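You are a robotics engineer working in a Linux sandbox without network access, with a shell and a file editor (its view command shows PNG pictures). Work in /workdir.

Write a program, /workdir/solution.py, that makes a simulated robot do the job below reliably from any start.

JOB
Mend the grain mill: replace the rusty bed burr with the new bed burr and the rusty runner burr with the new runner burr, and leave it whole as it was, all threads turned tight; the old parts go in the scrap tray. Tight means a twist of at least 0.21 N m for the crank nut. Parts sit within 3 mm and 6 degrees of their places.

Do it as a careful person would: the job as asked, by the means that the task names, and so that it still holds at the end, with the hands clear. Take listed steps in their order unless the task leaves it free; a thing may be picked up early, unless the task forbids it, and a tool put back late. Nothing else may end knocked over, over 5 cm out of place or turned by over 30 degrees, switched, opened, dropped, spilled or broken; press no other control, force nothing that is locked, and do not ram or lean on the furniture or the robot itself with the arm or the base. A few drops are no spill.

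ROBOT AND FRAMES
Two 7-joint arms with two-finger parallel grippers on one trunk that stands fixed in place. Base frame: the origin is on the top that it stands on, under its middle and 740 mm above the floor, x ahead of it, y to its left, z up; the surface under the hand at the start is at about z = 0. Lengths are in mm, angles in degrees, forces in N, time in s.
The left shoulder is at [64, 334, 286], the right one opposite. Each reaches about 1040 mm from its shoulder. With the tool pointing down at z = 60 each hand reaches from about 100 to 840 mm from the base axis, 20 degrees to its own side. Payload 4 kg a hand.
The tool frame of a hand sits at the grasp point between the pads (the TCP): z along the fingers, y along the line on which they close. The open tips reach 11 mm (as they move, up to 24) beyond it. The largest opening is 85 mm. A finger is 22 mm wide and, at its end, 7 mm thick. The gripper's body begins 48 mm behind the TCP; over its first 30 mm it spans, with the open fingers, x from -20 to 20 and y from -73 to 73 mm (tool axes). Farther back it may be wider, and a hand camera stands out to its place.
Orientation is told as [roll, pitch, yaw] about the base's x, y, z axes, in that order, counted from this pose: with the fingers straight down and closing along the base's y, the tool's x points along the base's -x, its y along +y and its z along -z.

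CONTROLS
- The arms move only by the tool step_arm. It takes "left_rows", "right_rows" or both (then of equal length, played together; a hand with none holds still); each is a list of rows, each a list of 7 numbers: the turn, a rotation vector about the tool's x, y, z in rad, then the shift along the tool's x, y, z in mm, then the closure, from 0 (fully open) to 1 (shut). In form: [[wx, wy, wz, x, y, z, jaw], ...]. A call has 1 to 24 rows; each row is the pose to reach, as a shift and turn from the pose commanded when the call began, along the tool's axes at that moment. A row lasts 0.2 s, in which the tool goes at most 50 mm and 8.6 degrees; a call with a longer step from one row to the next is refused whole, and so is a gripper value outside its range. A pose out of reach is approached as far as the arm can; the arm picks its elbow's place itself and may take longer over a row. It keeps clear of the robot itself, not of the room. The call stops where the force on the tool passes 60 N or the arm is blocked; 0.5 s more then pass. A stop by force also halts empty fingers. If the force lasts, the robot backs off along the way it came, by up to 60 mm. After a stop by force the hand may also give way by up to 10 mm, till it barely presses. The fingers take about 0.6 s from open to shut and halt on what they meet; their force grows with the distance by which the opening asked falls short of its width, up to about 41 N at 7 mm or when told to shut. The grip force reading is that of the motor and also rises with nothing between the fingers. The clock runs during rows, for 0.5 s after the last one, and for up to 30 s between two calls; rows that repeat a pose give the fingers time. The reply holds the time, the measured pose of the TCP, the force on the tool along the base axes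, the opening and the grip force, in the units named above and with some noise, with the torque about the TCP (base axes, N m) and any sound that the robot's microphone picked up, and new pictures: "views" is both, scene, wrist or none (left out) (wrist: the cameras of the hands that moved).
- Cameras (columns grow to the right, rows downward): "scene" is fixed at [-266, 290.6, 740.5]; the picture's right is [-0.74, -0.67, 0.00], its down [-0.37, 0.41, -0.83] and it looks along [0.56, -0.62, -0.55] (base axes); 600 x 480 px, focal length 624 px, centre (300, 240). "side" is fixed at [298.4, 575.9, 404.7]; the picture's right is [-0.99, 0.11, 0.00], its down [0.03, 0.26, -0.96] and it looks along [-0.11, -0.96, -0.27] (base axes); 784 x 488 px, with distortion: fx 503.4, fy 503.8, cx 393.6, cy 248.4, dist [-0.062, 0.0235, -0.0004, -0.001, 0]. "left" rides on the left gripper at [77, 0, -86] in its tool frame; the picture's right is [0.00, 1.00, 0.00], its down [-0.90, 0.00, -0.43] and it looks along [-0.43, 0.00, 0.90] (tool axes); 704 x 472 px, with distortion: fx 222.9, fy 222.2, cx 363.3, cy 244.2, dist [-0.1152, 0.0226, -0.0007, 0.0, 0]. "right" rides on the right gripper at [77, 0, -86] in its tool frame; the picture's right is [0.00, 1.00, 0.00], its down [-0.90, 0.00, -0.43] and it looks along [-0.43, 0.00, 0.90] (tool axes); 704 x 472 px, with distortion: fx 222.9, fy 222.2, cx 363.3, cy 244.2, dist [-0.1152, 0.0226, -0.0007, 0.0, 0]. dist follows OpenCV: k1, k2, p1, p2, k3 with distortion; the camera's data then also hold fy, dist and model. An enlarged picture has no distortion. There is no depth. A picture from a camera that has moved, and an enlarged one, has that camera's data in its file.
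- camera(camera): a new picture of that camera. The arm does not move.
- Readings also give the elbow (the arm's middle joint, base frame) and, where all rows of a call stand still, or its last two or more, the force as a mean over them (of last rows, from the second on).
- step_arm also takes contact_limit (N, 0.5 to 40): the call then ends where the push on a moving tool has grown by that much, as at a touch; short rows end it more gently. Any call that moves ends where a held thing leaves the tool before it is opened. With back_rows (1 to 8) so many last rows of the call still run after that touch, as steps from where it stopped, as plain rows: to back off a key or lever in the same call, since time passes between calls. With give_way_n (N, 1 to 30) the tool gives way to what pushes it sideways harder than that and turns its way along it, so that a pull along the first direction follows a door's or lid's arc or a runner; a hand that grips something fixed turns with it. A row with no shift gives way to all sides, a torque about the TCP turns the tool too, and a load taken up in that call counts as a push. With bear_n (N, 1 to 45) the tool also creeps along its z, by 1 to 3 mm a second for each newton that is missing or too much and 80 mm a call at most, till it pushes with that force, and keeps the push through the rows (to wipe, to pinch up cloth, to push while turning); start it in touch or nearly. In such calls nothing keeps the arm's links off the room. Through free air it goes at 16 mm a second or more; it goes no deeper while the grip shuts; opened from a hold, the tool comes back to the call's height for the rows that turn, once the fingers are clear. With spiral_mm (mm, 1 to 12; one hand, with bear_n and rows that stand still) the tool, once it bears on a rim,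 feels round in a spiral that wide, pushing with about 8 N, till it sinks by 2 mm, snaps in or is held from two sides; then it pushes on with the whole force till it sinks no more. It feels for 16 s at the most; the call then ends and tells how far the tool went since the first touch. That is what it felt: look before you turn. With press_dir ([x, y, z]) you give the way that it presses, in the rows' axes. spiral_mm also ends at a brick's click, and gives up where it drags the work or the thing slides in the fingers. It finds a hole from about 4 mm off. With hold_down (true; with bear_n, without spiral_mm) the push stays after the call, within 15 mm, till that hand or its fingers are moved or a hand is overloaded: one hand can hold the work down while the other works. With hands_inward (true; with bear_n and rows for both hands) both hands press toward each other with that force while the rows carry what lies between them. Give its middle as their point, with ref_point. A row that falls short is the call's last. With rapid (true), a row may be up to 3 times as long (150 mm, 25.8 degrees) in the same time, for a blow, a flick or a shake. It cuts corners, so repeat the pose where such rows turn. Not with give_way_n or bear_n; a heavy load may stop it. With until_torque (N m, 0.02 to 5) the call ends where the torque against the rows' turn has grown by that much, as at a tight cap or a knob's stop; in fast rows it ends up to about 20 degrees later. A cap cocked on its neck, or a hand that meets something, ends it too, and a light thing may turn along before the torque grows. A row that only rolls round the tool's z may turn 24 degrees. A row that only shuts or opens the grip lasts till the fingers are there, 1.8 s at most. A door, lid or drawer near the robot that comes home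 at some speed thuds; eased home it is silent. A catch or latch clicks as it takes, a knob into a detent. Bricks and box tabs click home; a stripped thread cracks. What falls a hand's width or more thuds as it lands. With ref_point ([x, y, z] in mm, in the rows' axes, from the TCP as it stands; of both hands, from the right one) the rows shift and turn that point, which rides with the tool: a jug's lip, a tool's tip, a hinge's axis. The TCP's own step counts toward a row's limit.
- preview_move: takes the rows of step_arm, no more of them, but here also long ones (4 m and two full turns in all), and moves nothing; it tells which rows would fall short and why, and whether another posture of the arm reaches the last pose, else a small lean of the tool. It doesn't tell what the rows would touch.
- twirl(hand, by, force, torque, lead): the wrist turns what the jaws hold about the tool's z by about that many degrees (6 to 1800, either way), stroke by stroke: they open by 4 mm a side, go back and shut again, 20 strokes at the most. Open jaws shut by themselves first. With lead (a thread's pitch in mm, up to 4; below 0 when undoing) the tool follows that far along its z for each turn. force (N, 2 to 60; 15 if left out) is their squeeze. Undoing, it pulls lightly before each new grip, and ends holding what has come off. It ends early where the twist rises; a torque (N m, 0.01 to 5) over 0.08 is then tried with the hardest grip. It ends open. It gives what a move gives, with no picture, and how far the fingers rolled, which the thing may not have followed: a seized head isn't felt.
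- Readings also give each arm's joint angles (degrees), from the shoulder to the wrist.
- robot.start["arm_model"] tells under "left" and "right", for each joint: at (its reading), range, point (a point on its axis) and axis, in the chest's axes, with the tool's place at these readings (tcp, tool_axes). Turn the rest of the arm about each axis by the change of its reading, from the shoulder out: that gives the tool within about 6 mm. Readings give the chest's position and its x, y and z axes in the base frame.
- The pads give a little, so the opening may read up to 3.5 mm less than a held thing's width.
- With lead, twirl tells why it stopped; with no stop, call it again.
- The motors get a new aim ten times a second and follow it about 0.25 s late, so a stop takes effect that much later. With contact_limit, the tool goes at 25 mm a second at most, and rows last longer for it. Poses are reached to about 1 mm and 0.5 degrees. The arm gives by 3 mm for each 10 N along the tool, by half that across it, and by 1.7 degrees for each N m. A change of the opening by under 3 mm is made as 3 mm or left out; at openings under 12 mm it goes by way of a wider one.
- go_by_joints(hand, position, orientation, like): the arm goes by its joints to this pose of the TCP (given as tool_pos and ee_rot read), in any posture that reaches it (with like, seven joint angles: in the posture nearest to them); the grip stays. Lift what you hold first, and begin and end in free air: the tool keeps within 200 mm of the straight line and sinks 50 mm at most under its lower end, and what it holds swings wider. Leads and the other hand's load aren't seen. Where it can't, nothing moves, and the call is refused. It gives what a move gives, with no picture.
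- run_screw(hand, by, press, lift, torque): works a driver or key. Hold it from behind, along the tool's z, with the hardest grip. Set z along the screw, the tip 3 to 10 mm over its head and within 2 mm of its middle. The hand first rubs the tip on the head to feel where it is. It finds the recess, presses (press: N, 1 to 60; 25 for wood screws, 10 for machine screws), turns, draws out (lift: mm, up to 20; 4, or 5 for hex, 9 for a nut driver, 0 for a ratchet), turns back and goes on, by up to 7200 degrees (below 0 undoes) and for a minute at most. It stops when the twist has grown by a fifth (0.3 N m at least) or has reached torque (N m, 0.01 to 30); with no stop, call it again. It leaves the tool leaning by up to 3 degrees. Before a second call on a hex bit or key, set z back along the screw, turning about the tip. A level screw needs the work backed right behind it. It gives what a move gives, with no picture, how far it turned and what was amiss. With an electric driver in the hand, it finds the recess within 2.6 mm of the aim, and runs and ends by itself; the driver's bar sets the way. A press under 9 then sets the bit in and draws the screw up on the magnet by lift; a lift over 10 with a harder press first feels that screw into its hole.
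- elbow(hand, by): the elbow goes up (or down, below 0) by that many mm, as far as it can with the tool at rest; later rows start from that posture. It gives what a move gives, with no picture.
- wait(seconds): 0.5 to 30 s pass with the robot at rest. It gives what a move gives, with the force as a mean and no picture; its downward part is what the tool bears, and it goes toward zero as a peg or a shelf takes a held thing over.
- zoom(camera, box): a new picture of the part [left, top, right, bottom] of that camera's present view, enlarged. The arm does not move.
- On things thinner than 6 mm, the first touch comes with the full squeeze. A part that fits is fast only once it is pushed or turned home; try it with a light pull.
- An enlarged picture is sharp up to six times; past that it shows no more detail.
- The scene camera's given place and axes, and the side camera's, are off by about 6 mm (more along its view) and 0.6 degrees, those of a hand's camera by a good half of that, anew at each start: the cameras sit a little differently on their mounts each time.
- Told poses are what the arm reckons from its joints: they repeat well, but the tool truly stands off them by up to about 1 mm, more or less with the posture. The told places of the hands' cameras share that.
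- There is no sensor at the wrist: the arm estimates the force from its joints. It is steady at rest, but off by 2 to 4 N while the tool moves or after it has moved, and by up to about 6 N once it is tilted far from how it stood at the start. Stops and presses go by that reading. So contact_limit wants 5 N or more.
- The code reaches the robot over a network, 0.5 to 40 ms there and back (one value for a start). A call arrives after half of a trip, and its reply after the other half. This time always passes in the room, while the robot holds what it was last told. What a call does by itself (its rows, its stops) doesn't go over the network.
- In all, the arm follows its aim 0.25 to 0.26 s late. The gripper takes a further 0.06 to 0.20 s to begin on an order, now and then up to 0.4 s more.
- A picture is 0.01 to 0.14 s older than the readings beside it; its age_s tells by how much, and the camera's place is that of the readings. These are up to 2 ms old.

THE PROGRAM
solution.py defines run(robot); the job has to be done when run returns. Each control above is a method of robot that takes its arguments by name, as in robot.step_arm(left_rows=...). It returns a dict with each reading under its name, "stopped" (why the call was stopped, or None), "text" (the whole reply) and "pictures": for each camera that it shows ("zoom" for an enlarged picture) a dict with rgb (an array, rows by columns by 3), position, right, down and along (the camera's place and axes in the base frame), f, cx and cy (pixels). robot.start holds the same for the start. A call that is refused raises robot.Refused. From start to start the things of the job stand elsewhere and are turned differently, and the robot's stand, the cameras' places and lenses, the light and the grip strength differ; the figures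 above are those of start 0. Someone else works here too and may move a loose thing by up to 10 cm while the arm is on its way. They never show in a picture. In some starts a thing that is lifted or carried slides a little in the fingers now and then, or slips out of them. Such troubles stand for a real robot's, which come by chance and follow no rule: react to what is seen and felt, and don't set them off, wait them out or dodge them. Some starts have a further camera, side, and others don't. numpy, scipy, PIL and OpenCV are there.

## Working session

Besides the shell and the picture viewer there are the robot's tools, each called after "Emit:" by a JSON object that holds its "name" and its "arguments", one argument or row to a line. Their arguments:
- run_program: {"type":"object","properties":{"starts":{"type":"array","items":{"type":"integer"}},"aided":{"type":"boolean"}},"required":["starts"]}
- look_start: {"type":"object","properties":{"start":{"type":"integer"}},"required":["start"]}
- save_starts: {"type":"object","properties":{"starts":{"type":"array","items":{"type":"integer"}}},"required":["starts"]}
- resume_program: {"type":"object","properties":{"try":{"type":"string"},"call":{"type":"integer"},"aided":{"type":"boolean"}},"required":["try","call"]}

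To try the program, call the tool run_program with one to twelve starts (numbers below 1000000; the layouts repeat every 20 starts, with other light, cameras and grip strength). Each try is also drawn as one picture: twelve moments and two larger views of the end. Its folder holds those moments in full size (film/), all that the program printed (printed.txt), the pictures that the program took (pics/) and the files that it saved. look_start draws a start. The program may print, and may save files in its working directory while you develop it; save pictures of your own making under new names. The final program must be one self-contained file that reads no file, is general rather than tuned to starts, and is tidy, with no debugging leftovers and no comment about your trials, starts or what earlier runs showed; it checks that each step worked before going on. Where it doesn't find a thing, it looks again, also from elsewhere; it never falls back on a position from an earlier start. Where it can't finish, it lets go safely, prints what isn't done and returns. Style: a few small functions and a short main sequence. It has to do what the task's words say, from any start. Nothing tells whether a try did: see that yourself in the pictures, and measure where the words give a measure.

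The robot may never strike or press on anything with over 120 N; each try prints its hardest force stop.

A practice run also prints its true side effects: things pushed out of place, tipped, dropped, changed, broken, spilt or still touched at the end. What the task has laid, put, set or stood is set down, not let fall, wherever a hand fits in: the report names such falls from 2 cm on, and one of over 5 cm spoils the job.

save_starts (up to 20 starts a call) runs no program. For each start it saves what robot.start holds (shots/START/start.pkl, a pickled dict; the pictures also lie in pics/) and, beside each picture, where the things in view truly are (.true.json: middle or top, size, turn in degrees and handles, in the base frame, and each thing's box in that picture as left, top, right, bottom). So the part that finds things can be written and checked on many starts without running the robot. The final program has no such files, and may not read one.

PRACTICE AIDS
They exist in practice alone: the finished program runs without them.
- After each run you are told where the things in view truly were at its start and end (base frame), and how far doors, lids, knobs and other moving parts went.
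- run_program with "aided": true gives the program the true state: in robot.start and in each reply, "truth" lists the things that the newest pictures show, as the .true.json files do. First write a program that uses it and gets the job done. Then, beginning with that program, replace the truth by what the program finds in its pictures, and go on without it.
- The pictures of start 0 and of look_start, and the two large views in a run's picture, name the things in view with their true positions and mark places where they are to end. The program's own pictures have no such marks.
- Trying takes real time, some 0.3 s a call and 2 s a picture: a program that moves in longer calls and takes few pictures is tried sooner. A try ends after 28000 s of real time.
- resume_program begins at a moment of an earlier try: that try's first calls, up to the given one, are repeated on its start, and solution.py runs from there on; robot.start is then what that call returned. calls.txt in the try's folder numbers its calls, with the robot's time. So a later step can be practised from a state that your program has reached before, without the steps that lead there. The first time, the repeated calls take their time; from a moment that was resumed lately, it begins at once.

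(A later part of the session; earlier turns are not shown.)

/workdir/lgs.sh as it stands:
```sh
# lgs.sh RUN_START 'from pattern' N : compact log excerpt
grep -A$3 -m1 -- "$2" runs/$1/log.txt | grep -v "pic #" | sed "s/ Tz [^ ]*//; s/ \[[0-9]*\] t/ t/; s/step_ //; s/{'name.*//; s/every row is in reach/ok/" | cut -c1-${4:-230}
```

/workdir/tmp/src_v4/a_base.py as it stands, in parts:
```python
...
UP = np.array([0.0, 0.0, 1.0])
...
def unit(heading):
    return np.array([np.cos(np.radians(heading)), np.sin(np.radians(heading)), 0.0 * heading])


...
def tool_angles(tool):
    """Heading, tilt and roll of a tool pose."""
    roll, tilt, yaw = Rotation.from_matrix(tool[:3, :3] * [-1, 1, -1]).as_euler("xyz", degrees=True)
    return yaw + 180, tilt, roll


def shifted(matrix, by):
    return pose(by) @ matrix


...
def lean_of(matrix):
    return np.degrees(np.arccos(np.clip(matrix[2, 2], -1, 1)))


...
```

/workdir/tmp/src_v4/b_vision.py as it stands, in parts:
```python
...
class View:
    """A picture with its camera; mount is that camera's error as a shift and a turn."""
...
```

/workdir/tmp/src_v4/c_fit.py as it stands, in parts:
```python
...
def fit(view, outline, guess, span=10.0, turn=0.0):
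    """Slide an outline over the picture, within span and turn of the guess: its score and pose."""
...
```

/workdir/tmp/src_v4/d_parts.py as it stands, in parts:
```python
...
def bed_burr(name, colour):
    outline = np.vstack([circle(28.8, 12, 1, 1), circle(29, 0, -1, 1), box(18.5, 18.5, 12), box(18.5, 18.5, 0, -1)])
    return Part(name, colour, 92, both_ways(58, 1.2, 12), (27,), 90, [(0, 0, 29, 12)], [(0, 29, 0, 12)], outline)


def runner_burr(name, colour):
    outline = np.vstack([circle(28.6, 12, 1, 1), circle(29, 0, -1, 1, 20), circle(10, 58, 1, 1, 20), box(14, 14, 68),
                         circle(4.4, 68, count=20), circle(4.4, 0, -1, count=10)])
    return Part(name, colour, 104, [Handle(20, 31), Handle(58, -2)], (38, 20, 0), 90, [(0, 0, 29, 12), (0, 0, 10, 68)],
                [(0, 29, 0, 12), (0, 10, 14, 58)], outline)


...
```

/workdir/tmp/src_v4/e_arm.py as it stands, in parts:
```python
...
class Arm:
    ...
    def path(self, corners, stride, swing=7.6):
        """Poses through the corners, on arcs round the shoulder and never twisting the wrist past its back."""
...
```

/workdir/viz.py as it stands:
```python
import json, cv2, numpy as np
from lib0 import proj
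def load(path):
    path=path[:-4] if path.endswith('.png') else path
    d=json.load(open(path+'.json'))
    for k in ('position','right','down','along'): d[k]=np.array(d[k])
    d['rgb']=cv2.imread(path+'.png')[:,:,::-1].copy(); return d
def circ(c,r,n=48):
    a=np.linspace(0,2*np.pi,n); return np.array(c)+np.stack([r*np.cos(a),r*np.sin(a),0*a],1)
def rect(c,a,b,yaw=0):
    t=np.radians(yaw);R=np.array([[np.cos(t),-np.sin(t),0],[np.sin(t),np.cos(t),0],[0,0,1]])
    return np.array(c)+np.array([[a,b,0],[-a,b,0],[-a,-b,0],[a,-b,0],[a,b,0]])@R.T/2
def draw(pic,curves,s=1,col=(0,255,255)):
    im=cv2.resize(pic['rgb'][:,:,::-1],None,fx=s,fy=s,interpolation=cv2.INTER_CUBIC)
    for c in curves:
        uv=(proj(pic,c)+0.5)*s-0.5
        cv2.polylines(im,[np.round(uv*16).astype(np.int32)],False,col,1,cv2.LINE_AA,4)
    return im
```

View /workdir/tmp/a.png

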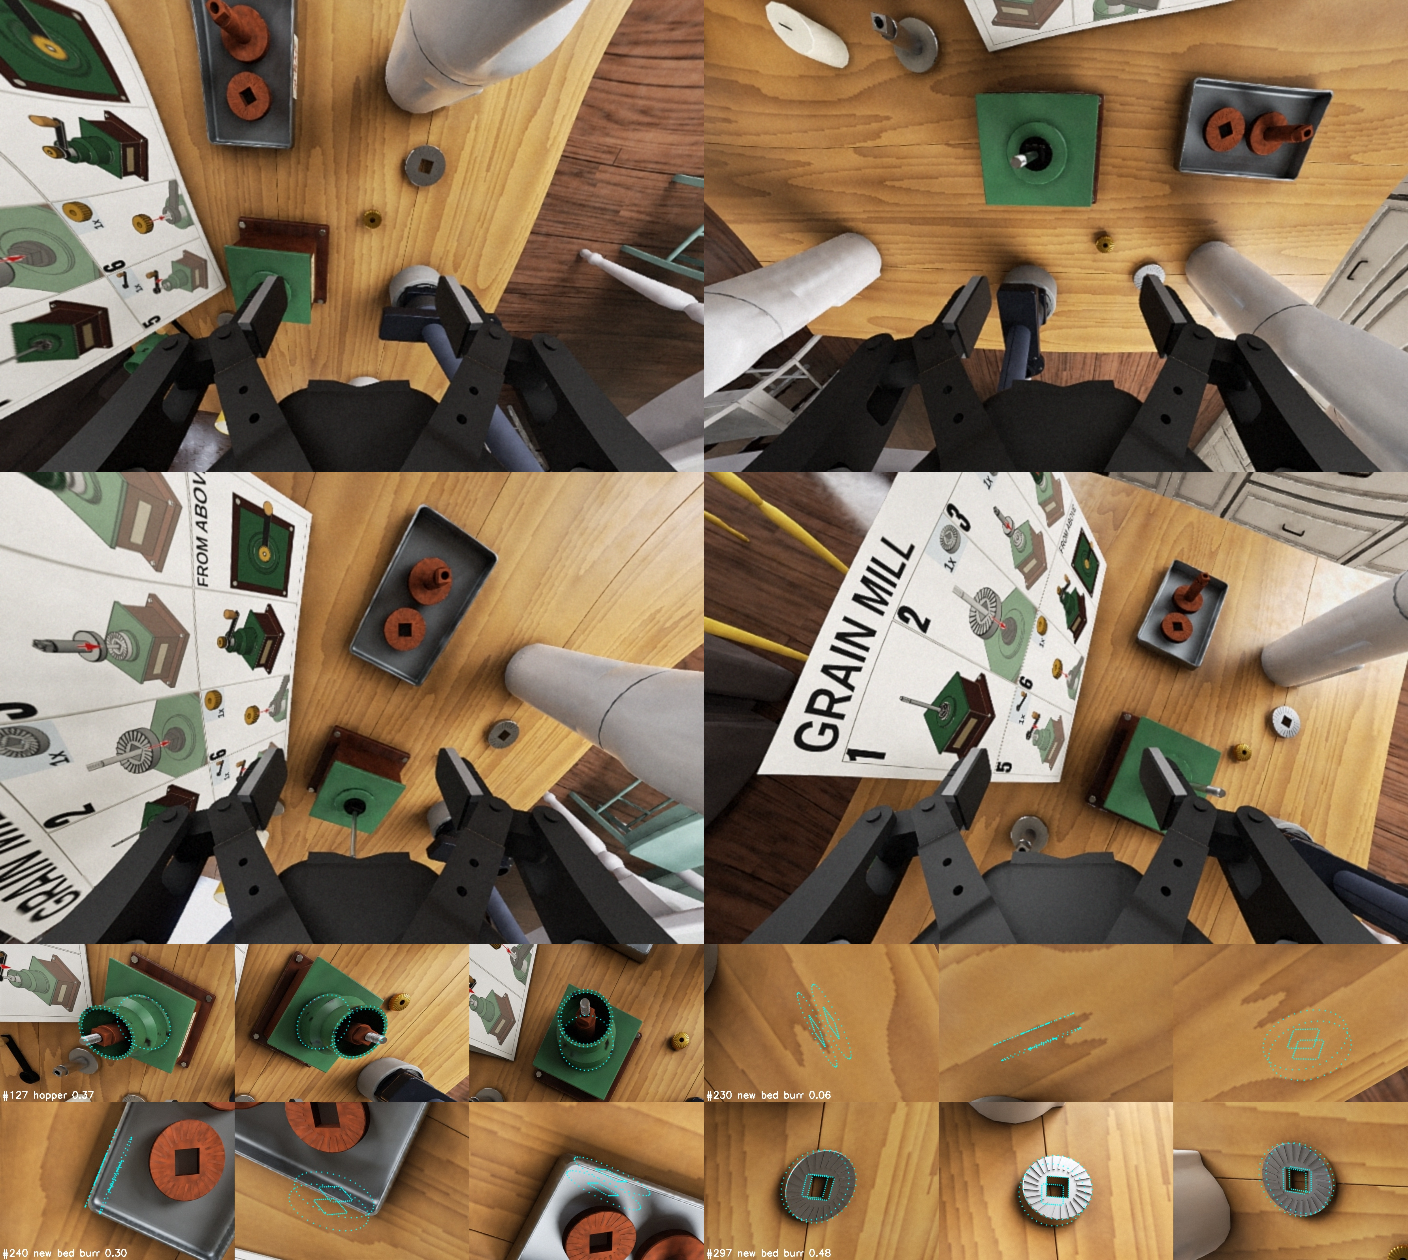

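```bash
cd /workdir && cat t_exam.py tl.py; ls runs/*/e*.pkl | wc -l; ls runs/*/w*.pkl | wc -l; grep -H "^examined" runs/014*/log.txt | sed 's/runs.014_//; s/.log.txt//' | cut -c1-150
```

```text
# refit the saved examine records: python3 t_exam.py RUN half [filter]
from tl import *
import tl
MK={'new bed burr':lambda:bed_burr('new bed burr','steel'),'rusty bed burr':lambda:bed_burr('rusty bed burr','rust'),'new runner burr':lambda:runner_burr('new runner burr','steel'),'rusty runner burr':lambda:runner_burr('rusty runner burr','rust'),'hopper':mill_hopper,'crank':mill_crank,'crank nut':crank_nut}
TN=lambda n:{"hopper":"mill hopper","crank":"mill crank"}.get(n,n)
L=[r for r in pickle.load(open('tmp/elist%s.pkl'%sys.argv[1],'rb')) if (r[3]<50 or r[2]>.2) and re.search(sys.argv[3] if len(sys.argv)>3 else '',r[0]+r[1])]
os.makedirs('tmp/ex',exist_ok=True)
for f,name,old,d,tilt in L[int(sys.argv[2])::2]:
    E=pickle.load(open(f,'rb')); V=[View(p,E['mount']) for p in E['pictures']]; part=MK[name](); t0=time.time(); z=E['point'][2]
    floor=E.get('floor',0 if z<70 else 81 if z<130 else part.seat_z)
    s,w=fit_freely(V,part,E['point'],floor); r,l=tl._FREE; t=E['truth'][TN(name)]
    e=np.linalg.norm(apply(w,np.array([41.*(name=='crank'),0,part.height/2]))-t['centre'])
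    print(f[14:-4],name,'old %.2f new %.2f'%(old,s),'rest %.3f %.2f l%.0f'%(*r[:2],lean_of(r[2])),'lean %.3f %.2f l%.0f'%(*l[:2],lean_of(l[2])),'L' if w is l[2] else 'R','true l%d err %.1f d %.0f'%(t['tilt'],e,d),'%.0fs'%(time.time()-t0),flush=True)
    ims=[]
    for v in V:
        p,_,sh=all_edges(part,eyes_of(v,w[None])); o=np.c_[p[0][sh[0]],np.zeros((sh.sum(),9))]; ims.append(cv2.resize(over(v,o,w)[:,115:589],(330,330),interpolation=cv2.INTER_AREA))
    cv2.imwrite('tmp/ex/%s.jpg'%f[14:-4].replace('/','_'),np.hstack(ims)); pickle.dump(w,open('tmp/ex/%s.pkl'%f[14:-4].replace('/','_'),'wb'))
# helpers for offline tests: load the sources without running anything
import sys,os,glob,re,pickle,time
sys.path.insert(0,'/workdir')
from viz import load
from stats import truth
os.makedirs('/workdir/tmp/off',exist_ok=True)
_src=''.join(open(f).read()+'\n\n' for f in sorted(glob.glob('/workdir/src/[a-y]_*.py')))
os.chdir('/workdir/tmp/off'); exec(_src); os.chdir('/workdir')
np.set_printoptions(suppress=True,precision=2,linewidth=200)
def mount_of(d):
    return pickle.load(open(sorted(glob.glob(d+'/state_*.pkl'))[0],'rb'))['mount']
def over(view,outline,where,col=(255,255,0),im=None):
    im=view.rgb[:,:,::-1].copy() if im is None else im
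    for u in view.project(apply(where,outline[:,:3])): cv2.circle(im,tuple(int(x) for x in np.round(np.clip(u,-99,9999)*16)),20,col,-1,cv2.LINE_AA,4)
    return im
172
222
start203:examined new bed burr 0.49 [205. 180.  11.] (204.9 179.8 0.0 y-129.8 l0.0) middle [205. 180.   6.] None
start203:examined new bed burr 0.55 [235. 178.  11.] (233.8 180.0 12.0 y-122.6 l180.0) middle [234. 180.   6.] None
start204:examined new bed burr 0.49 [ -58. -188.   11.] (-55.3 -184.1 12.0 y145.3 l180.0) middle [ -55. -184.    6.] None
start204:examined new bed burr 0.46 [572. 220.  11.] (575.5 220.7 12.0 y-121.7 l180.0) middle [576. 221.   6.] None
start205:examined hopper 0.35 [205.  68.  44.] (201.4 69.6 0.0 y-54.5 l0.0) middle [201.  70.  38.] None
start208:examined new bed burr 0.50 [  8. 175.  11.] (7.0 175.1 9.7 y-97.9 l179.5) middle [  7. 175.   4.] None
start208:examined new bed burr 0.36 [418. 200.  11.] (415.1 202.5 0.0 y-81.3 l0.0) middle [415. 203.   6.] None
start208:examined hopper 0.33 [388. 365.  44.] (398.2 391.1 -0.0 y114.6 l0.0) middle [398. 391.  38.] None
start208:examined crank nut 0.29 [398. 138.  12.] (395.7 137.6 0.0 y20.2 l0.0) middle [396. 138.   7.] None
start208:examined crank nut 0.28 [198.  90.  12.] (190.8 83.3 14.6 y146.6 l90.0) middle [195.  90.  15.] None
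start208:examined crank nut 0.25 [450. 270.  15.] (442.6 272.9 14.6 y-93.7 l90.0) middle [450. 272.  15.] None
start208:examined crank nut 0.25 [550. 495.   7.] (549.0 496.8 0.0 y-153.9 l0.0) middle [549. 497.   8.] None
start208:examined crank nut 0.26 [305. 202.  12.] (302.8 204.0 15.0 y47.2 l180.0) middle [303. 204.   8.] None
start208:examined crank nut 0.29 [501. 444.  15.] (500.7 437.9 14.8 y21.9 l91.2) middle [498. 445.  15.] None
start208:examined crank nut 0.22 [450. 520.  15.] (445.5 521.3 14.6 y73.3 l90.0) middle [453. 519.  15.] None
start208:examined crank nut 0.24 [452. 520.  12.] (458.6 516.7 14.6 y78.6 l90.0) middle [451. 518.  15.] None
start208:examined crank nut 0.33 [290. 398.  12.] (312.4 418.3 14.6 y-121.8 l90.0) middle [319. 414.  15.] None
start208:examined crank nut 0.24 [ 538. -118.   12.] (538.2 -124.0 16.1 y91.9 l87.8) middle [ 531. -124.   16.] None
start208:examined crank nut 0.26 [320. 402.  12.] (326.2 411.9 14.6 y64.4 l90.0) middle [319. 415.  15.] None
start208:examined crank nut 0.16 [260. 405.  12.] (275.6 389.4 14.6 y171.3 l90.0) middle [277. 397.  15.] None
start208:examined crank nut 0.23 [242. 488.  12.] (273.5 464.3 12.9 y145.0 l78.2) middle [275. 457.  14.] None
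start208:examined crank nut 0.09 [212. 482.  12.] (216.0 510.7 22.6 y92.5 l90.5) middle [224. 511.  22.] None
start208:examined crank nut 0.19 [325. 510.  12.] (314.8 456.9 14.1 y149.6 l87.9) middle [311. 451.  14.] None
start208:examined crank nut 0.10 [740. 125.  12.] (751.2 127.3 21.1 y9.1 l107.4) middle [751. 134.  19.] None
start208:examined crank nut 0.17 [172. 428.  12.] (166.6 424.8 29.8 y85.5 l66.8) middle [160. 425.  33.] None
start208:examined crank nut 0.13 [265. 510.  12.] (277.8 478.2 40.2 y-102.5 l110.6) middle [272. 483.  38.] None
start208:examined crank nut 0.31 [235. 458.  12.] (271.1 456.6 26.8 y178.3 l115.3) middle [267. 462.  24.] None
start208:examined crank nut 0.16 [140. -29. 190.] (156.1 -53.4 192.4 y131.3 l73.6) middle [149. -53. 194.] None
start214:examined hopper 0.37 [241. -31. 128.] (241.1 -30.9 81.0 y-68.2 l0.0) middle [241. -31. 120.] None
start214:examined new bed burr 0.06 [-75. 120.  11.] (-72.9 117.3 42.5 y98.0 l102.0) middle [-79. 118.  41.] None
start214:examined new bed burr 0.30 [ 325. -245.   11.] (342.5 -252.8 29.0 y-89.0 l91.0) middle [ 336. -253.   29.] None
start214:examined new bed burr 0.48 [  38. -220.   11.] (34.1 -219.1 12.0 y173.2 l180.0) middle [  34. -219.    6.] None
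start218:examined crank nut 0.50 [ 291. -130.  190.] (291.9 -131.6 180.9 y-96.9 l5.1) middle [ 292. -131.  188.] None
```

```bash
cd /workdir && sh lgs.sh 014_start204 "===== mount new bed" 175 190 | grep -v "^preview\|^try\|^plan\|^travel\|^resting" | sed 's/ q \[[^]]*\]//' | tail -n +30
```

```text
tip 0.10 [-0.22  1.1 ]
  #210 t358.2 l 1  p [182.6, -126.2, 221.9] r [0.3, 27.0, 143.2] F [-1.2, -0.2, -0.5] w 57.6 gf 41.0  
  #211 t358.9 l 1  p [184.4, -124.8, 221.4] r [0.4, 27.0, 143.2] F [-1.8, -1.5, 0.8] w 57.6 gf 41.1  
  #212 t364.0 l 22 contact_limit=8 p [184.5, -125.0, 118.6] r [0.3, 27.0, 143.1] F [-1.2, -1.0, 0.0] w 57.6 gf 41.9 stopped in row 22 (left hand): the forc
short 3.1
sight new bed burr 0.41 (191.4 -129.6 95.1 y88.8 l0.1) 
  #214 t381.6 l 5 bear_n=10 spiral_mm=2.5 p [184.4, -125.5, 117.6] r [0.3, 27.6, 143.6] F [0.6, 2.5, 9.0] w 57.6 gf 42.0  the left tool went since the firs
after spiral short 2.1
  #215 t384.1 l 10 bear_n=8 p [183.7, -125.3, 117.7] r [0.2, 27.3, 142.6] F [0.5, 2.6, 3.4] w 57.6 gf 41.4  
after wiggle short 2.2
  #216 t385.8 l 6  p [183.4, -125.9, 222.8] r [0.6, 27.2, 142.5] F [-0.7, -0.2, -1.1] w 57.6 gf 41.3  
  #218 t387.4 l 5  p [170.9, -115.0, 221.8] r [0.5, 27.0, 143.6] F [-0.6, 0.3, 1.0] w 57.6 gf 41.4  
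sight new bed burr 0.35 (178.2 -119.7 198.3 y90.3 l0.2) 
tip 0.11 [-1.58  3.45]
  #221 t390.3 l 1  p [182.8, -125.5, 221.3] r [0.3, 26.8, 143.2] F [-2.2, 0.6, 0.5] w 57.6 gf 41.6  
  #222 t395.3 l 22 contact_limit=8 p [183.9, -124.6, 117.5] r [0.0, 27.0, 143.1] F [-0.6, 0.1, 0.2] w 57.6 gf 41.4 stopped in row 22 (left hand): the force
short 2.0
sight new bed burr 0.49 (191.3 -129.4 94.0 y89.2 l0.3) 
  #224 t413.0 l 5 bear_n=10 spiral_mm=2.5 p [184.3, -125.3, 116.9] r [-0.5, 27.5, 142.0] F [-3.8, 0.7, 10.0] w 57.6 gf 41.7  the left tool went since the f
after spiral short 1.4
  #225 t415.5 l 10 bear_n=8 p [184.9, -125.2, 117.0] r [-0.4, 27.7, 140.9] F [-2.2, 0.0, 5.0] w 57.6 gf 42.1  
after wiggle short 1.5
  #226 t417.2 l 6  p [185.9, -125.6, 220.6] r [-0.6, 27.6, 140.8] F [-1.3, -0.4, -0.1] w 57.6 gf 41.7  
MISHAP the new bed burr does not go on
  #228 t422.6 l 22  p [552.5, 268.6, 132.7] r [0.8, 27.0, 113.8] F [0.7, -0.3, -0.6] w 57.6 gf 42.1  
spot wood 0.67
  #230 t423.8 l 3  p [571.1, 228.1, 63.1] r [-0.1, 26.6, 112.8] F [-0.3, 0.9, 0.1] w 57.6 gf 41.2  
sight new bed burr 0.26 (574.9 221.6 39.6 y60.6 l0.5) 
  #232 t427.9 l 10 contact_limit=6 p [571.3, 228.2, 30.0] r [0.2, 27.4, 112.9] F [-1.3, 1.0, 1.9] w 57.6 gf 41.5 stopped in row 9 (left hand): the force on t
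set down at (575.4 220.4 6.6 y59.8 l0.5) short 6.5
  #233 t429.0 l 2  p [571.1, 227.2, 30.0] r [0.3, 26.9, 113.0] F [-0.1, 0.3, 1.9] w 74.0 gf 0.0  
  #234 t430.3 l 4  p [571.0, 228.0, 100.3] r [0.2, 26.9, 113.0] F [-1.0, 0.6, 1.5] w 74.0 gf 0.1  
sight new bed burr 0.69 (574.9 221.7 0.0 y59.4 l0.0) 
  #236 t436.4 l 19  p [271.2, 541.1, 448.8] r [0.1, 0.1, -135.0] F [0.1, -0.5, 1.1] w 74.0 gf 0.1  
  #237 t439.3 l go_by 0  p [272.8, 541.9, 449.7] r [0.2, -0.2, -134.8] F [-0.7, 2.2, 2.4] w 74.0 gf 0.0  
  #240 t443.7 l 19  p [570.8, 227.5, 102.9] r [-0.1, 26.7, 109.1] F [-0.2, 0.2, 2.1] w 74.0 gf 0.0  
sight new bed burr 0.68 (574.7 222.1 0.0 y59.5 l0.0) 
  #242 t445.9 l 1  p [572.9, 228.9, 103.5] r [0.2, 27.1, 109.8] F [-1.1, 0.1, 1.5] w 74.0 gf 0.0  
  #243 t449.6 l 16 contact_limit=8 p [572.3, 228.1, 23.8] r [-0.3, 27.0, 109.5] F [-0.9, -0.3, 1.7] w 74.0 gf 0.0  
  #244 t450.9 l 2  p [572.2, 228.1, 23.8] r [-0.3, 27.0, 109.4] F [-1.1, -0.8, 1.5] w 57.6 gf 42.7  
  #245 t451.8 l 2  p [572.3, 227.8, 54.1] r [-0.3, 26.9, 109.4] F [0.9, 1.4, -0.5] w 57.6 gf 42.7  
  #247 t453.3 l 22  p [572.6, 228.2, 121.7] r [-0.3, 26.9, 109.5] F [-0.7, 0.8, 1.3] w 48.1 gf 0.0 stopped in row 4 (left hand): the held thing left the tool
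MISHAP the new bed burr slipped in the fingers
  #248 t454.2 l 2  p [572.7, 228.4, 121.6] r [-0.3, 27.0, 109.4] F [0.3, 1.2, 2.4] w 48.1 gf 0.0  
  #249 t455.6 l 2  p [572.7, 228.4, 121.6] r [-0.3, 27.0, 109.4] F [0.5, 1.3, 2.3] w 74.0 gf 0.1  
  #250 t457.1 l 5  p [572.8, 227.9, 202.0] r [-0.4, 26.9, 109.5] F [-0.7, 0.5, 1.5] w 74.0 gf 0.1  
  #252 t459.4 l 9  p [535.8, 230.3, 249.6] r [0.0, -0.2, 168.2] F [-0.2, 0.3, 1.6] w 84.8 gf 0.2  
  #255 t462.4 l 12  p [457.6, 320.8, 250.0] r [0.4, -0.1, -106.6] F [-1.4, -0.1, 2.0] w 84.8 gf 0.1  
likely new bed burr 0.88 [572. 220.  11.] 
  #258 t466.6 l 12  p [533.5, 227.4, 249.2] r [-0.1, -0.5, 167.5] F [-0.5, 1.5, 1.3] w 84.8 gf 0.1  
  #261 t469.6 l 12  p [455.6, 318.5, 248.9] r [0.3, 0.1, -107.1] F [-1.0, 0.7, 0.7] w 84.8 gf 0.1  
  #264 t474.6 l 22  p [429.5, 183.9, 250.8] r [-0.2, 0.0, 90.4] F [-1.7, 0.3, 1.4] w 84.8 gf 0.0  
  #265 t475.3 l 1  p [425.7, 177.7, 249.5] r [0.3, 0.3, 82.9] F [-0.4, -0.5, 1.2] w 84.8 gf 0.1  
examined new bed burr 0.46 [572. 220.  11.] (575.5 220.7 12.0 y-121.7 l180.0) middle [576. 221.   6.] None
teeth [(180, 1.5), (0, np.float32(11.4))]
  #269 t486.9 l 8  p [573.9, 227.2, 104.5] r [-0.2, 26.8, 108.2] F [-1.4, 0.8, 3.0] w 74.0 gf 0.0  
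sight new bed burr 0.67 (575.2 222.3 0.0 y58.6 l0.0) 
```

```bash
cd /workdir && sh lgs.sh 014_start204 "===== mount new bed" 175 190 | grep -v "^preview\|^plan\|^resting" | sed 's/ q \[[^]]*\]//' | sed -n 18,46p; ls runs/014_start204/o2[0-3]*.jpg
```

```text
travel room 20 reach 3 via [124]
  #179 t307.2 l 16  p [153.7, -105.7, 250.3] r [0.0, 0.0, 83.9] F [-0.6, 0.6, 2.2] w 84.8 gf 0.1  
try 43.5 [-126.  280.  320.   30.   35.    0.]
try 42.1 [-91. 461. 250. -90.   0.   0.]
travel room 20 reach 3 via []
  #183 t312.2 l 12  p [49.5, -132.1, 249.4] r [0.2, -0.4, -1.3] F [-0.9, 0.2, 2.1] w 84.8 gf 0.0  
likely new bed burr 0.86 [ -58. -188.   11.] 
try 46.4 [-84. 424. 250. -19.  20.   0.]
travel room 20 reach 3 via []
  #186 t316.3 l 11  p [108.1, -91.0, 249.8] r [0.3, 20.1, 77.5] F [-0.7, 0.2, 1.2] w 84.8 gf 0.1  
try 41.5 [-131.  538.  250.   73.   35.    0.]
try 39.3 [-86. 495. 250.  28.   0.   0.]
travel room 20 reach 3 via []
  #190 t321.1 l 7  p [93.4, -163.4, 250.2] r [-0.3, 0.0, 121.9] F [-0.6, 0.9, 1.9] w 84.8 gf 0.1  
try 39.1 [-114.  282.  250.   57.   35.    0.]
try 38.8 [-131.  538.  320.   73.   35.    0.]
try 38.6 [-91. 448. 250. -57.  20.  -0.]
travel room 20 reach 3 via []
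  #195 t328.2 l 13  p [51.4, -119.3, 250.4] r [-0.2, 20.2, 32.4] F [-0.3, -0.6, 1.8] w 84.8 gf 0.2  
examined new bed burr 0.49 [ -58. -188.   11.] (-55.3 -184.1 12.0 y145.3 l180.0) middle [ -55. -184.    6.] None
teeth [(180, 1.5), (0, np.float32(18.6))]
try 21.8 [-102.  524.   24.  -63.   27.   -0.] [-75. 472. 116.  35.  27.   0.]
travel room 20 reach 3 via [124]
  #199 t340.7 l 7  p [-48.8, -180.7, 103.2] r [0.1, 27.2, 15.3] F [0.1, 1.2, 2.4] w 74.0 gf 0.1  
sight new bed burr 0.65 (-55.1 -184.8 0.0 y-33.4 l0.0) 
  #201 t343.0 l 1  p [-49.0, -182.8, 104.4] r [0.2, 26.9, 16.7] F [-1.2, 1.2, 1.5] w 74.0 gf 0.1  
  #202 t346.9 l 17 contact_limit=8 p [-49.5, -183.6, 23.4] r [0.2, 26.9, 16.7] F [-0.1, 1.3, 0.9] w 74.0 gf 0.1  
  #203 t348.2 l 2  p [-49.6, -183.6, 23.5] r [0.3, 26.9, 16.7] F [-0.7, 1.9, 1.5] w 57.6 gf 42.7  
  #204 t349.1 l 2  p [-49.5, -182.9, 53.5] r [0.2, 26.9, 16.6] F [-1.5, 1.0, 0.5] w 57.6 gf 41.8  
runs/014_start204/o200.jpg
runs/014_start204/o208.jpg
runs/014_start204/o213.jpg
runs/014_start204/o219.jpg
runs/014_start204/o223.jpg
runs/014_start204/o231.jpg
runs/014_start204/o235.jpg
```

```bash
cd /workdir && for s in 205 208; do grep -B16 -A22 "has shifted" runs/014_start$s/log.txt | grep -v "^preview\|^plan\|^resting\|pic #" | sed 's/ q \[[^]]*\]//; s/ Tz [^ ]*//; s/ \[[0-9]*\] t/ t/; s/step_ //' | cut -c1-190; echo; done
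```

```text
after spiral short 4.5
  #200 t368.9 l 2 contact_limit=8 p [185.0, -176.7, 120.2] r [0.3, 27.2, 157.9] F [-0.2, -0.6, -3.1] w 57.6 gf 33.0 stopped in row 2 (left hand): the force on the tool changed by as much as 
short 4.5
sight new bed burr 0.36 (191.6 -178.4 96.5 y-89.7 l0.4) 
  #202 t377.0 l 5 bear_n=10 spiral_mm=2.5 p [185.7, -177.3, 120.2] r [-0.2, 26.7, 158.2] F [0.1, 2.9, -1.8] w 57.6 gf 32.9 stopped in row 5 (left hand): it sank and bears again, or is held f
after spiral short 4.5
  #203 t379.5 l 10 bear_n=8 p [185.9, -177.7, 119.7] r [-0.2, 26.9, 158.3] F [0.2, 3.5, 4.2] w 57.6 gf 32.6  
after wiggle short 4.0
  #204 t381.2 l 6  p [186.0, -177.9, 218.3] r [-0.2, 26.6, 158.3] F [0.6, 1.8, -4.4] w 57.6 gf 32.3  
try 16.6 [-76. 521. 116.  53.  27.  -0.]
travel room 20 reach 3 via [238, 243]
  #206 t383.1 l 6  p [154.3, -164.5, 222.8] r [-0.6, 27.2, 156.3] F [0.8, 1.5, -3.2] w 57.6 gf 33.0  
sight new bed burr 0.25 (160.8 -166.0 199.1 y-91.5 l0.4) 
MISHAP the new bed burr has shifted in the fingers
try 27.9 [-22. 549.  24. -51.  27.  -0.]
travel room 20 reach 3 via [243, 213, 184]
  #209 t390.9 l 22  p [522.6, 129.7, 186.1] r [0.0, 27.3, 111.7] F [-0.6, 1.5, -3.8] w 57.6 gf 32.3  
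  #210 t392.5 l 5  p [557.5, 168.2, 134.1] r [-0.2, 27.2, 107.1] F [0.5, 3.2, -4.3] w 57.6 gf 31.4  
  #211 t394.6 l elbow 0  p [557.8, 168.0, 134.4] r [-0.2, 27.1, 107.1] F [-0.7, 2.2, -4.4] w 57.6 gf 32.1  left hand out of reach, approached as far as the arm can: row 1
spot wood 0.75
travel room 20 reach 3 via []
  #213 t396.0 l 3  p [570.2, 127.6, 63.1] r [-0.2, 27.1, 107.0] F [0.2, 2.9, -4.2] w 57.6 gf 31.4  
sight new bed burr 0.24 (574.9 121.0 39.4 y-140.0 l0.0) 
  #215 t399.9 l 10 contact_limit=6 p [570.9, 127.7, 30.8] r [-0.2, 27.1, 107.1] F [0.1, 2.2, -3.8] w 57.6 gf 31.1 stopped in row 9 (left hand): the force on the tool changed by as much as wa
set down at (575.0 119.8 7.1 y-140.0 l0.0) short 7.1
  #216 t401.2 l 2  p [571.0, 127.9, 30.9] r [-0.2, 27.1, 107.1] F [0.0, 2.1, -2.1] w 74.4 gf 0.1  
  #217 t402.7 l 4  p [570.9, 128.4, 100.8] r [-0.2, 27.1, 107.0] F [0.3, 3.2, -3.4] w 74.4 gf 0.2  
sight new bed burr 0.73 (573.4 123.8 0.0 y-141.0 l0.0) 
travel room 20 reach 3 via [121]
  #219 t408.8 l 21  p [271.8, 541.8, 450.0] r [0.0, -0.2, -134.8] F [1.0, 0.8, -2.0] w 74.4 gf 0.1  
  #220 t410.8 l go_by 0  p [272.0, 542.0, 450.4] r [-0.1, -0.2, -135.0] F [1.0, 0.8, -1.9] w 74.4 gf 0.1  
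try 22.6 [-21. 549.  24. -50.  27.   0.] [-75. 520. 116. -35.  27.  -0.]

travel room 20 reach 3 via [113, 124]
  #251 t442.7 l 12  p [522.4, 376.4, 104.4] r [0.4, 26.6, 120.8] F [-0.2, 0.1, 2.1] w 73.9 gf 0.1  
sight new bed burr 0.67 (524.7 370.9 0.0 y-79.7 l0.0) 
  #253 t445.0 l 1  p [521.6, 376.0, 103.3] r [-0.2, 26.9, 120.1] F [-0.2, -0.4, -0.2] w 73.9 gf 0.1  
  #254 t448.7 l 16 contact_limit=8 p [522.0, 375.6, 23.5] r [0.1, 27.3, 120.4] F [-0.9, -1.3, 1.8] w 73.9 gf 0.0  
  #255 t450.0 l 2  p [522.0, 375.6, 23.8] r [0.1, 27.3, 120.4] F [-0.9, -1.0, 3.1] w 57.6 gf 34.6  
  #256 t450.9 l 2  p [521.6, 375.9, 54.2] r [0.0, 27.3, 120.4] F [0.6, -1.0, -2.6] w 57.6 gf 34.4  
try 13.0 [-77. 367. 116. -83.  27.   0.]
travel room 20 reach 3 via [144, 193, 243]
  #258 t456.8 l 22  p [270.6, 49.8, 221.0] r [0.1, 27.3, 42.4] F [-0.2, 0.2, -2.6] w 57.6 gf 34.6  
  #259 t458.5 l 6  p [186.0, -12.1, 222.9] r [0.1, 27.4, 20.1] F [-0.8, -1.0, -1.1] w 57.6 gf 34.4  
sight new bed burr 0.24 (177.6 -13.5 199.1 y178.2 l0.1) 
MISHAP the new bed burr has shifted in the fingers
try 21.1 [ 17. 483.  24. -57.  27.   0.]
travel room 20 reach 3 via [243, 188]
  #262 t465.6 l 22  p [473.0, 369.8, 153.4] r [0.1, 27.2, 118.6] F [-0.3, -1.7, -1.5] w 57.6 gf 33.9  
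  #263 t467.1 l 5  p [487.6, 501.4, 133.6] r [0.2, 27.5, 140.2] F [0.4, -2.2, -2.0] w 57.6 gf 33.9  
spot wood 0.67
travel room 20 reach 3 via []
  #265 t468.3 l 3  p [520.6, 472.7, 63.5] r [0.1, 27.4, 140.1] F [-0.3, -0.8, -1.2] w 57.6 gf 33.8  
sight new bed burr 0.31 (527.6 469.7 39.7 y-61.2 l0.1) 
  #267 t472.3 l 10 contact_limit=6 p [521.1, 475.0, 27.6] r [0.0, 27.5, 140.1] F [-1.1, -0.9, 0.4] w 57.6 gf 34.6 stopped in row 10 (left hand): the force on the tool changed by as much as w
set down at (525.4 471.4 3.8 y-60.0 l0.2) short 3.8
  #268 t473.4 l 2  p [520.8, 473.8, 27.4] r [-0.1, 27.0, 140.1] F [0.1, -0.9, 0.2] w 73.9 gf 0.0  
  #269 t474.8 l 4  p [520.1, 474.5, 98.0] r [-0.1, 26.9, 140.1] F [0.2, -1.0, -0.7] w 73.9 gf 0.0  
sight new bed burr 0.73 (526.5 471.6 0.0 y-61.6 l0.0) 
travel room 20 reach 3 via [118]
  #271 t479.7 l 14  p [271.2, 543.5, 449.0] r [0.3, 0.1, -135.0] F [-0.6, -0.2, -1.4] w 73.9 gf 0.1  
  #272 t481.0 l go_by 0  p [271.8, 542.1, 450.1] r [0.1, -0.1, -135.1] F [-0.5, 0.9, -0.9] w 73.9 gf 0.0  
try 20.6 [ 16. 485.  24.  62.  27.   0.] [-78. 363. 116.  38.  27.   0.]
```

```bash
cd /workdir && ls runs/014_start205/o19*.jpg runs/014_start205/o2[01]*.jpg runs/014_start208/o2[4-6]*.jpg; python3 -c "
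import cv2,numpy as np
fs=['204/o208','204/o213','204/o219','204/o231','205/o193','205/o207','205/o214','208/o260','208/o266']
import os
ims=[cv2.imread('runs/014_start%s.jpg'%f) for f in fs if os.path.exists('runs/014_start%s.jpg'%f)]
ims=[cv2.resize(i,(500,int(500*i.shape[0]/i.shape[1]))) for i in ims]
h=max(i.shape[0] for i in ims); ims=[np.pad(i,((0,h-i.shape[0]),(0,0),(0,0))) for i in ims]
while len(ims)%3: ims.append(ims[0]*0)
cv2.imwrite('tmp/a.png',np.vstack([np.hstack(ims[i:i+3]) for i in range(0,len(ims),3)]))
"
```

```text
runs/014_start205/o194.jpg
runs/014_start205/o198.jpg
runs/014_start205/o201.jpg
runs/014_start205/o207.jpg
runs/014_start205/o214.jpg
runs/014_start205/o218.jpg
runs/014_start208/o244.jpg
runs/014_start208/o248.jpg
runs/014_start208/o252.jpg
runs/014_start208/o260.jpg
runs/014_start208/o266.jpg
```

View /workdir/tmp/a.png

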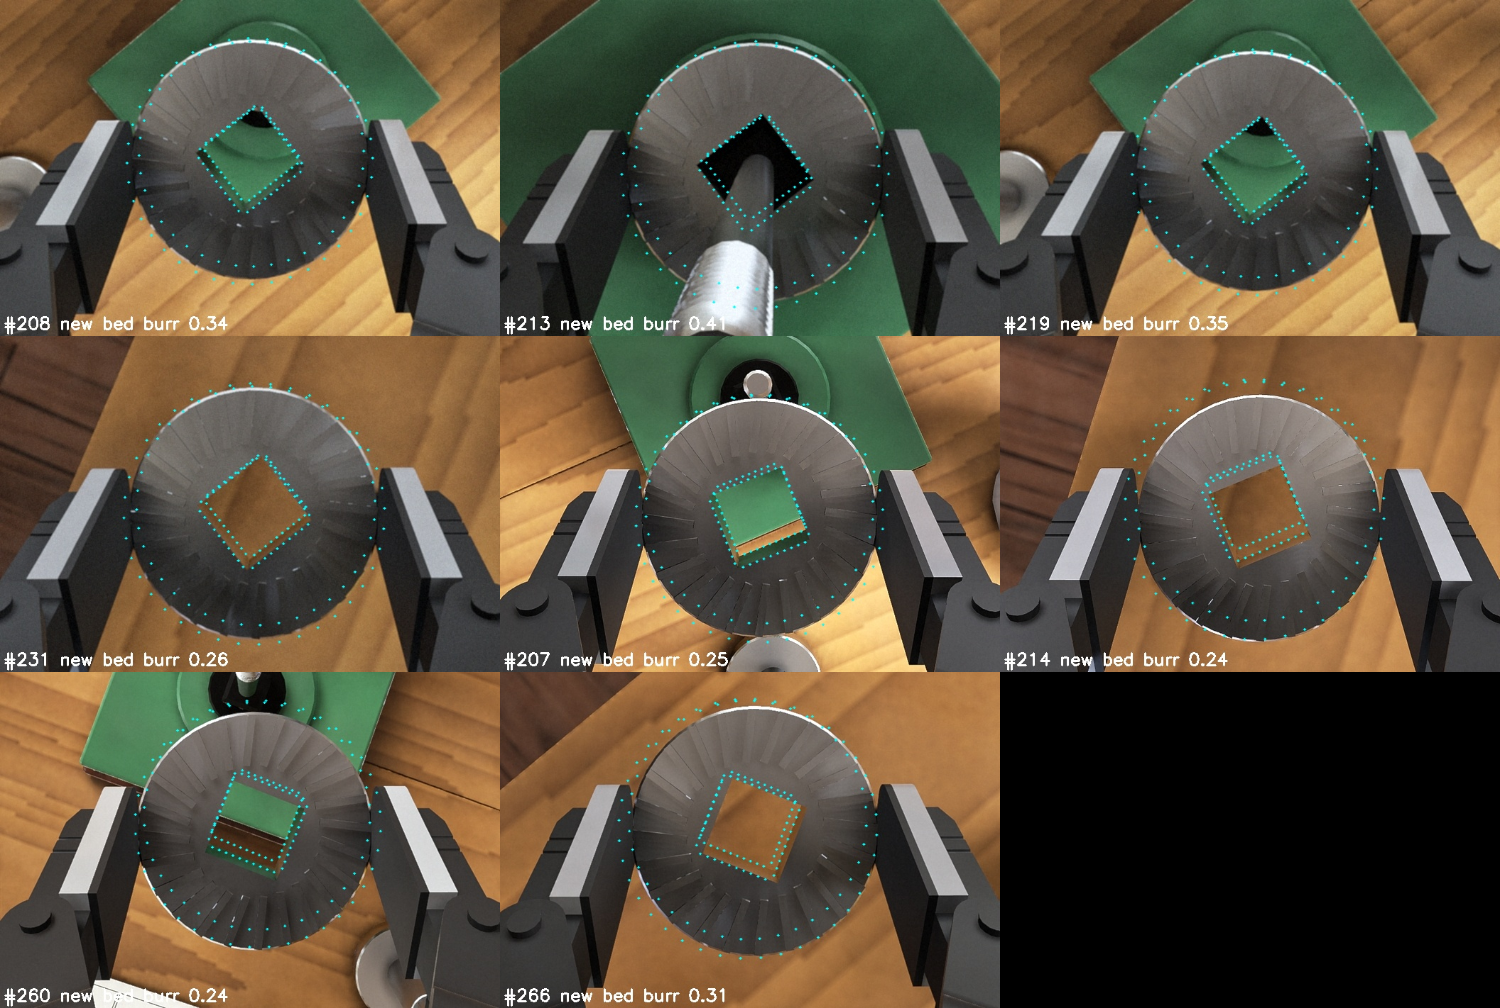

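```bash
cd /workdir && cat t_hold.py t_sight.py viz.py | head -90; cat runs/014_start204/pics/*_zoom.json | head -c 600
```

```text
# how well does the dead-reckoned hold agree with the truth, and do loose things move?
import sys,glob,re,numpy as np
for d in sorted(glob.glob('runs/%s_start*'%sys.argv[1])):
    out=[]
    for l in open(d+'/log.txt'):
        m=re.match(r'sight (.*) (\d\.\d\d) \((\S+) (\S+) (\S+) y(\S+) l(\S+)\) TRUE \((\S+) (\S+) (\S+) y(\S+) l(\S+)\)',l)
        if m:
            v=[float(x) for x in m.groups()[1:]]; e=np.array(v[1:4])-v[6:9]
            if np.hypot(*e[:2])>2.5 or abs(e[2])>1.8 or v[10]>1 or v[0]<.36: out.append('   %s s%.2f e%s lean %.0f z%.0f'%(m.group(1),v[0],np.round(e,1),v[10],v[3]))
    print(d); print('\n'.join(out))
# regression of sight() on saved pictures: old vs new fit, against truth
from tl import *
import json
RUN=sys.argv[1]; only=sys.argv[2:] 
MK={'new bed burr':lambda:bed_burr('new bed burr','steel'),'rusty bed burr':lambda:bed_burr('rusty bed burr','rust'),'new runner burr':lambda:runner_burr('new runner burr','steel'),'rusty runner burr':lambda:runner_burr('rusty runner burr','rust'),'hopper':mill_hopper,'crank':mill_crank,'crank nut':crank_nut}
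rows=[]
for d in sorted(glob.glob('runs/%s_start*'%RUN)):
    if only and d.split('start')[1] not in only: continue
    js={f:json.load(open(f)) for f in glob.glob(d+'/pics/*_zoom.json')}
    for f in sorted(glob.glob(d+'/s[0-9]*.pkl')):
        S=pickle.load(open(f,'rb')); name,old=S['text'][:-5],float(S['text'][-4:])
        pf=[k for k,j in js.items() if np.allclose(j['position'],S['picture']['position'],atol=.06) and abs(j['cx']-S['picture']['cx'])<.06 and abs(j['cy']-S['picture']['cy'])<.06]
        if not pf: continue
        view=View(load(pf[0][:-5]),S['mount']); part=MK[name]()
        t=[t for t in S['truth'] or [] if t and t.get('name')=={'hopper':'mill hopper','crank':'mill crank'}.get(name,name)]
        g=S['guess']; span=12 if g[2,3]<10 else 5
        sc,fo=fit(view,part.outline,g,span,min(part.period/2,45 if g[2,3]<10 and 'new' in name else 8))
        e=eo=np.array([np.nan]*3); ey=np.nan
        if t:
            t=t[0]; c=np.array(t['centre'],float)-[0,0,part.height/2]
            if name=='crank': c-=41*unit(t['yaw'])
            e=fo[:3,3]-c; eo=S['found'][:3,3]-c; ey=wrap(yaw_of(fo)-t['yaw'],part.period or 1e-9)
        rows.append((d[-3:],os.path.basename(f),name,old,sc,gap(fo,S['found']),np.hypot(*e[:2]),np.hypot(*eo[:2]),ey,g[2,3]))
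pickle.dump(rows,open('tmp/sight_rows.pkl','wb'))
for name in MK:
    R=[r for r in rows if r[2]==name]; A=np.array([r[3:] for r in R])
    print(name,len(R),'old score %.2f new %.2f (min %.2f)'%(np.median(A[:,0]),np.median(A[:,1]),A[:,1].min()),'shift med %.2f'%np.median(A[:,2]),'err new %.2f old %.2f'%(np.nanmedian(A[:,3]),np.nanmedian(A[:,4])))
    for r in R:
        if r[4]<.38 or r[5]>.8: print('    ',r[0],r[1],'old %.2f new %.2f shift %.1f err %.1f olderr %.1f yawerr %.0f z %.0f'%r[3:])
import json, cv2, numpy as np
from lib0 import proj
def load(path):
    path=path[:-4] if path.endswith('.png') else path
    d=json.load(open(path+'.json'))
    for k in ('position','right','down','along'): d[k]=np.array(d[k])
    d['rgb']=cv2.imread(path+'.png')[:,:,::-1].copy(); return d
def circ(c,r,n=48):
    a=np.linspace(0,2*np.pi,n); return np.array(c)+np.stack([r*np.cos(a),r*np.sin(a),0*a],1)
def rect(c,a,b,yaw=0):
    t=np.radians(yaw);R=np.array([[np.cos(t),-np.sin(t),0],[np.sin(t),np.cos(t),0],[0,0,1]])
    return np.array(c)+np.array([[a,b,0],[-a,b,0],[-a,-b,0],[a,-b,0],[a,b,0]])@R.T/2
def draw(pic,curves,s=1,col=(0,255,255)):
    im=cv2.resize(pic['rgb'][:,:,::-1],None,fx=s,fy=s,interpolation=cv2.INTER_CUBIC)
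    for c in curves:
        uv=(proj(pic,c)+0.5)*s-0.5
        cv2.polylines(im,[np.round(uv*16).astype(np.int32)],False,col,1,cv2.LINE_AA,4)
    return im
{"position": [197.4, -171.9, 414.7], "right": [-0.9653, -0.2613, -0.0024], "down": [-0.2367, 0.8705, 0.4315], "along": [-0.1107, 0.4171, -0.9021], "f": 1562.6, "cx": 357.7, "cy": 707.6, "age_s": 0.071}{"position": [265.4, -134.3, 336.4], "right": [0.011, -1.0, 0.0006], "down": [-0.9021, -0.0097, 0.4314], "along": [-0.4314, -0.0053, -0.9022], "f": 1183.0, "cx": 375.3, "cy": 275.7, "age_s": 0.073}{"position": [208.4, -146.5, 382.7], "right": [-0.4966, -0.868, -0.0035], "down": [-0.8649, 0.4952, -0.0832], "along": [0.074, -0.0383, -0.9965], "f": 1368.5, "cx": 441.9, "cy": -35.8, "age_s": 0.084}{"
```

```bash
cd /workdir && cat > t_slide.py <<'EOF'
# in-hand pictures: best drop (z) and the sideways shift that goes with it
from tl import *
import json
RUN=sys.argv[1]; half=int(sys.argv[2])
MK={'new bed burr':lambda:bed_burr('new bed burr','steel'),'rusty bed burr':lambda:bed_burr('rusty bed burr','rust'),'new runner burr':lambda:runner_burr('new runner burr','steel'),'rusty runner burr':lambda:runner_burr('rusty runner burr','rust'),'hopper':mill_hopper,'crank':mill_crank,'crank nut':crank_nut}
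out=[]
for d in sorted(glob.glob('runs/%s_start*'%RUN))[half::2]:
    js={f:json.load(open(f)) for f in glob.glob(d+'/pics/*_zoom.json')}
    for f in sorted(glob.glob(d+'/s[0-9]*.pkl')):
        S=pickle.load(open(f,'rb')); name,old=S['text'][:-5],float(S['text'][-4:])
        if S['hold'] is None or not (S['guess'][2,3]>190 or S['guess'][2,3]<60) or lean_of(S['guess'])>20: continue
        pf=[k for k,j in js.items() if np.allclose(j['position'],S['picture']['position'],atol=.06) and abs(j['cx']-S['picture']['cx'])<.06 and abs(j['cy']-S['picture']['cy'])<.06]
        if not pf: continue
        view=View(load(pf[0][:-5]),S['mount']); part=MK[name](); g=S['guess']
        drops=np.arange(-2,9,1.0); fits=[fit(view,part.outline,shifted(g,-k*UP),6,min(part.period/2,6)) for k in drops]
        b=int(np.argmax([x[0] for x in fits])); h=unit(tool_angles(S['tool'])[0]); e=lambda w:(w-g)[:3,3]@h
        print(d[-3:],os.path.basename(f)[:-4],'%-18s z%3.0f'%(name,g[2,3]),'at0 %.2f x%5.1f | best drop %2.0f %.2f x%5.1f |'%(fits[2][0],e(fits[2][1]),drops[b],fits[b][0],e(fits[b][1])),' '.join('%2.0f'%(100*x[0]) for x in fits),flush=True)
        out.append((d,f,pf[0]))
pickle.dump(out,open('tmp/held_%s_%d.pkl'%(RUN,half),'wb'))
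EOF
(python3 t_slide.py 014 0 > tmp/s0.txt 2>&1 & python3 t_slide.py 014 1 > tmp/s1.txt 2>&1; wait); cat tmp/s0.txt tmp/s1.txt | sort -k3,5 -s | cut -c1-125
```

```text
Still running in the background as job /tmp/bash_jobs.1000/b4bc70041f80 (pid 5834).
```

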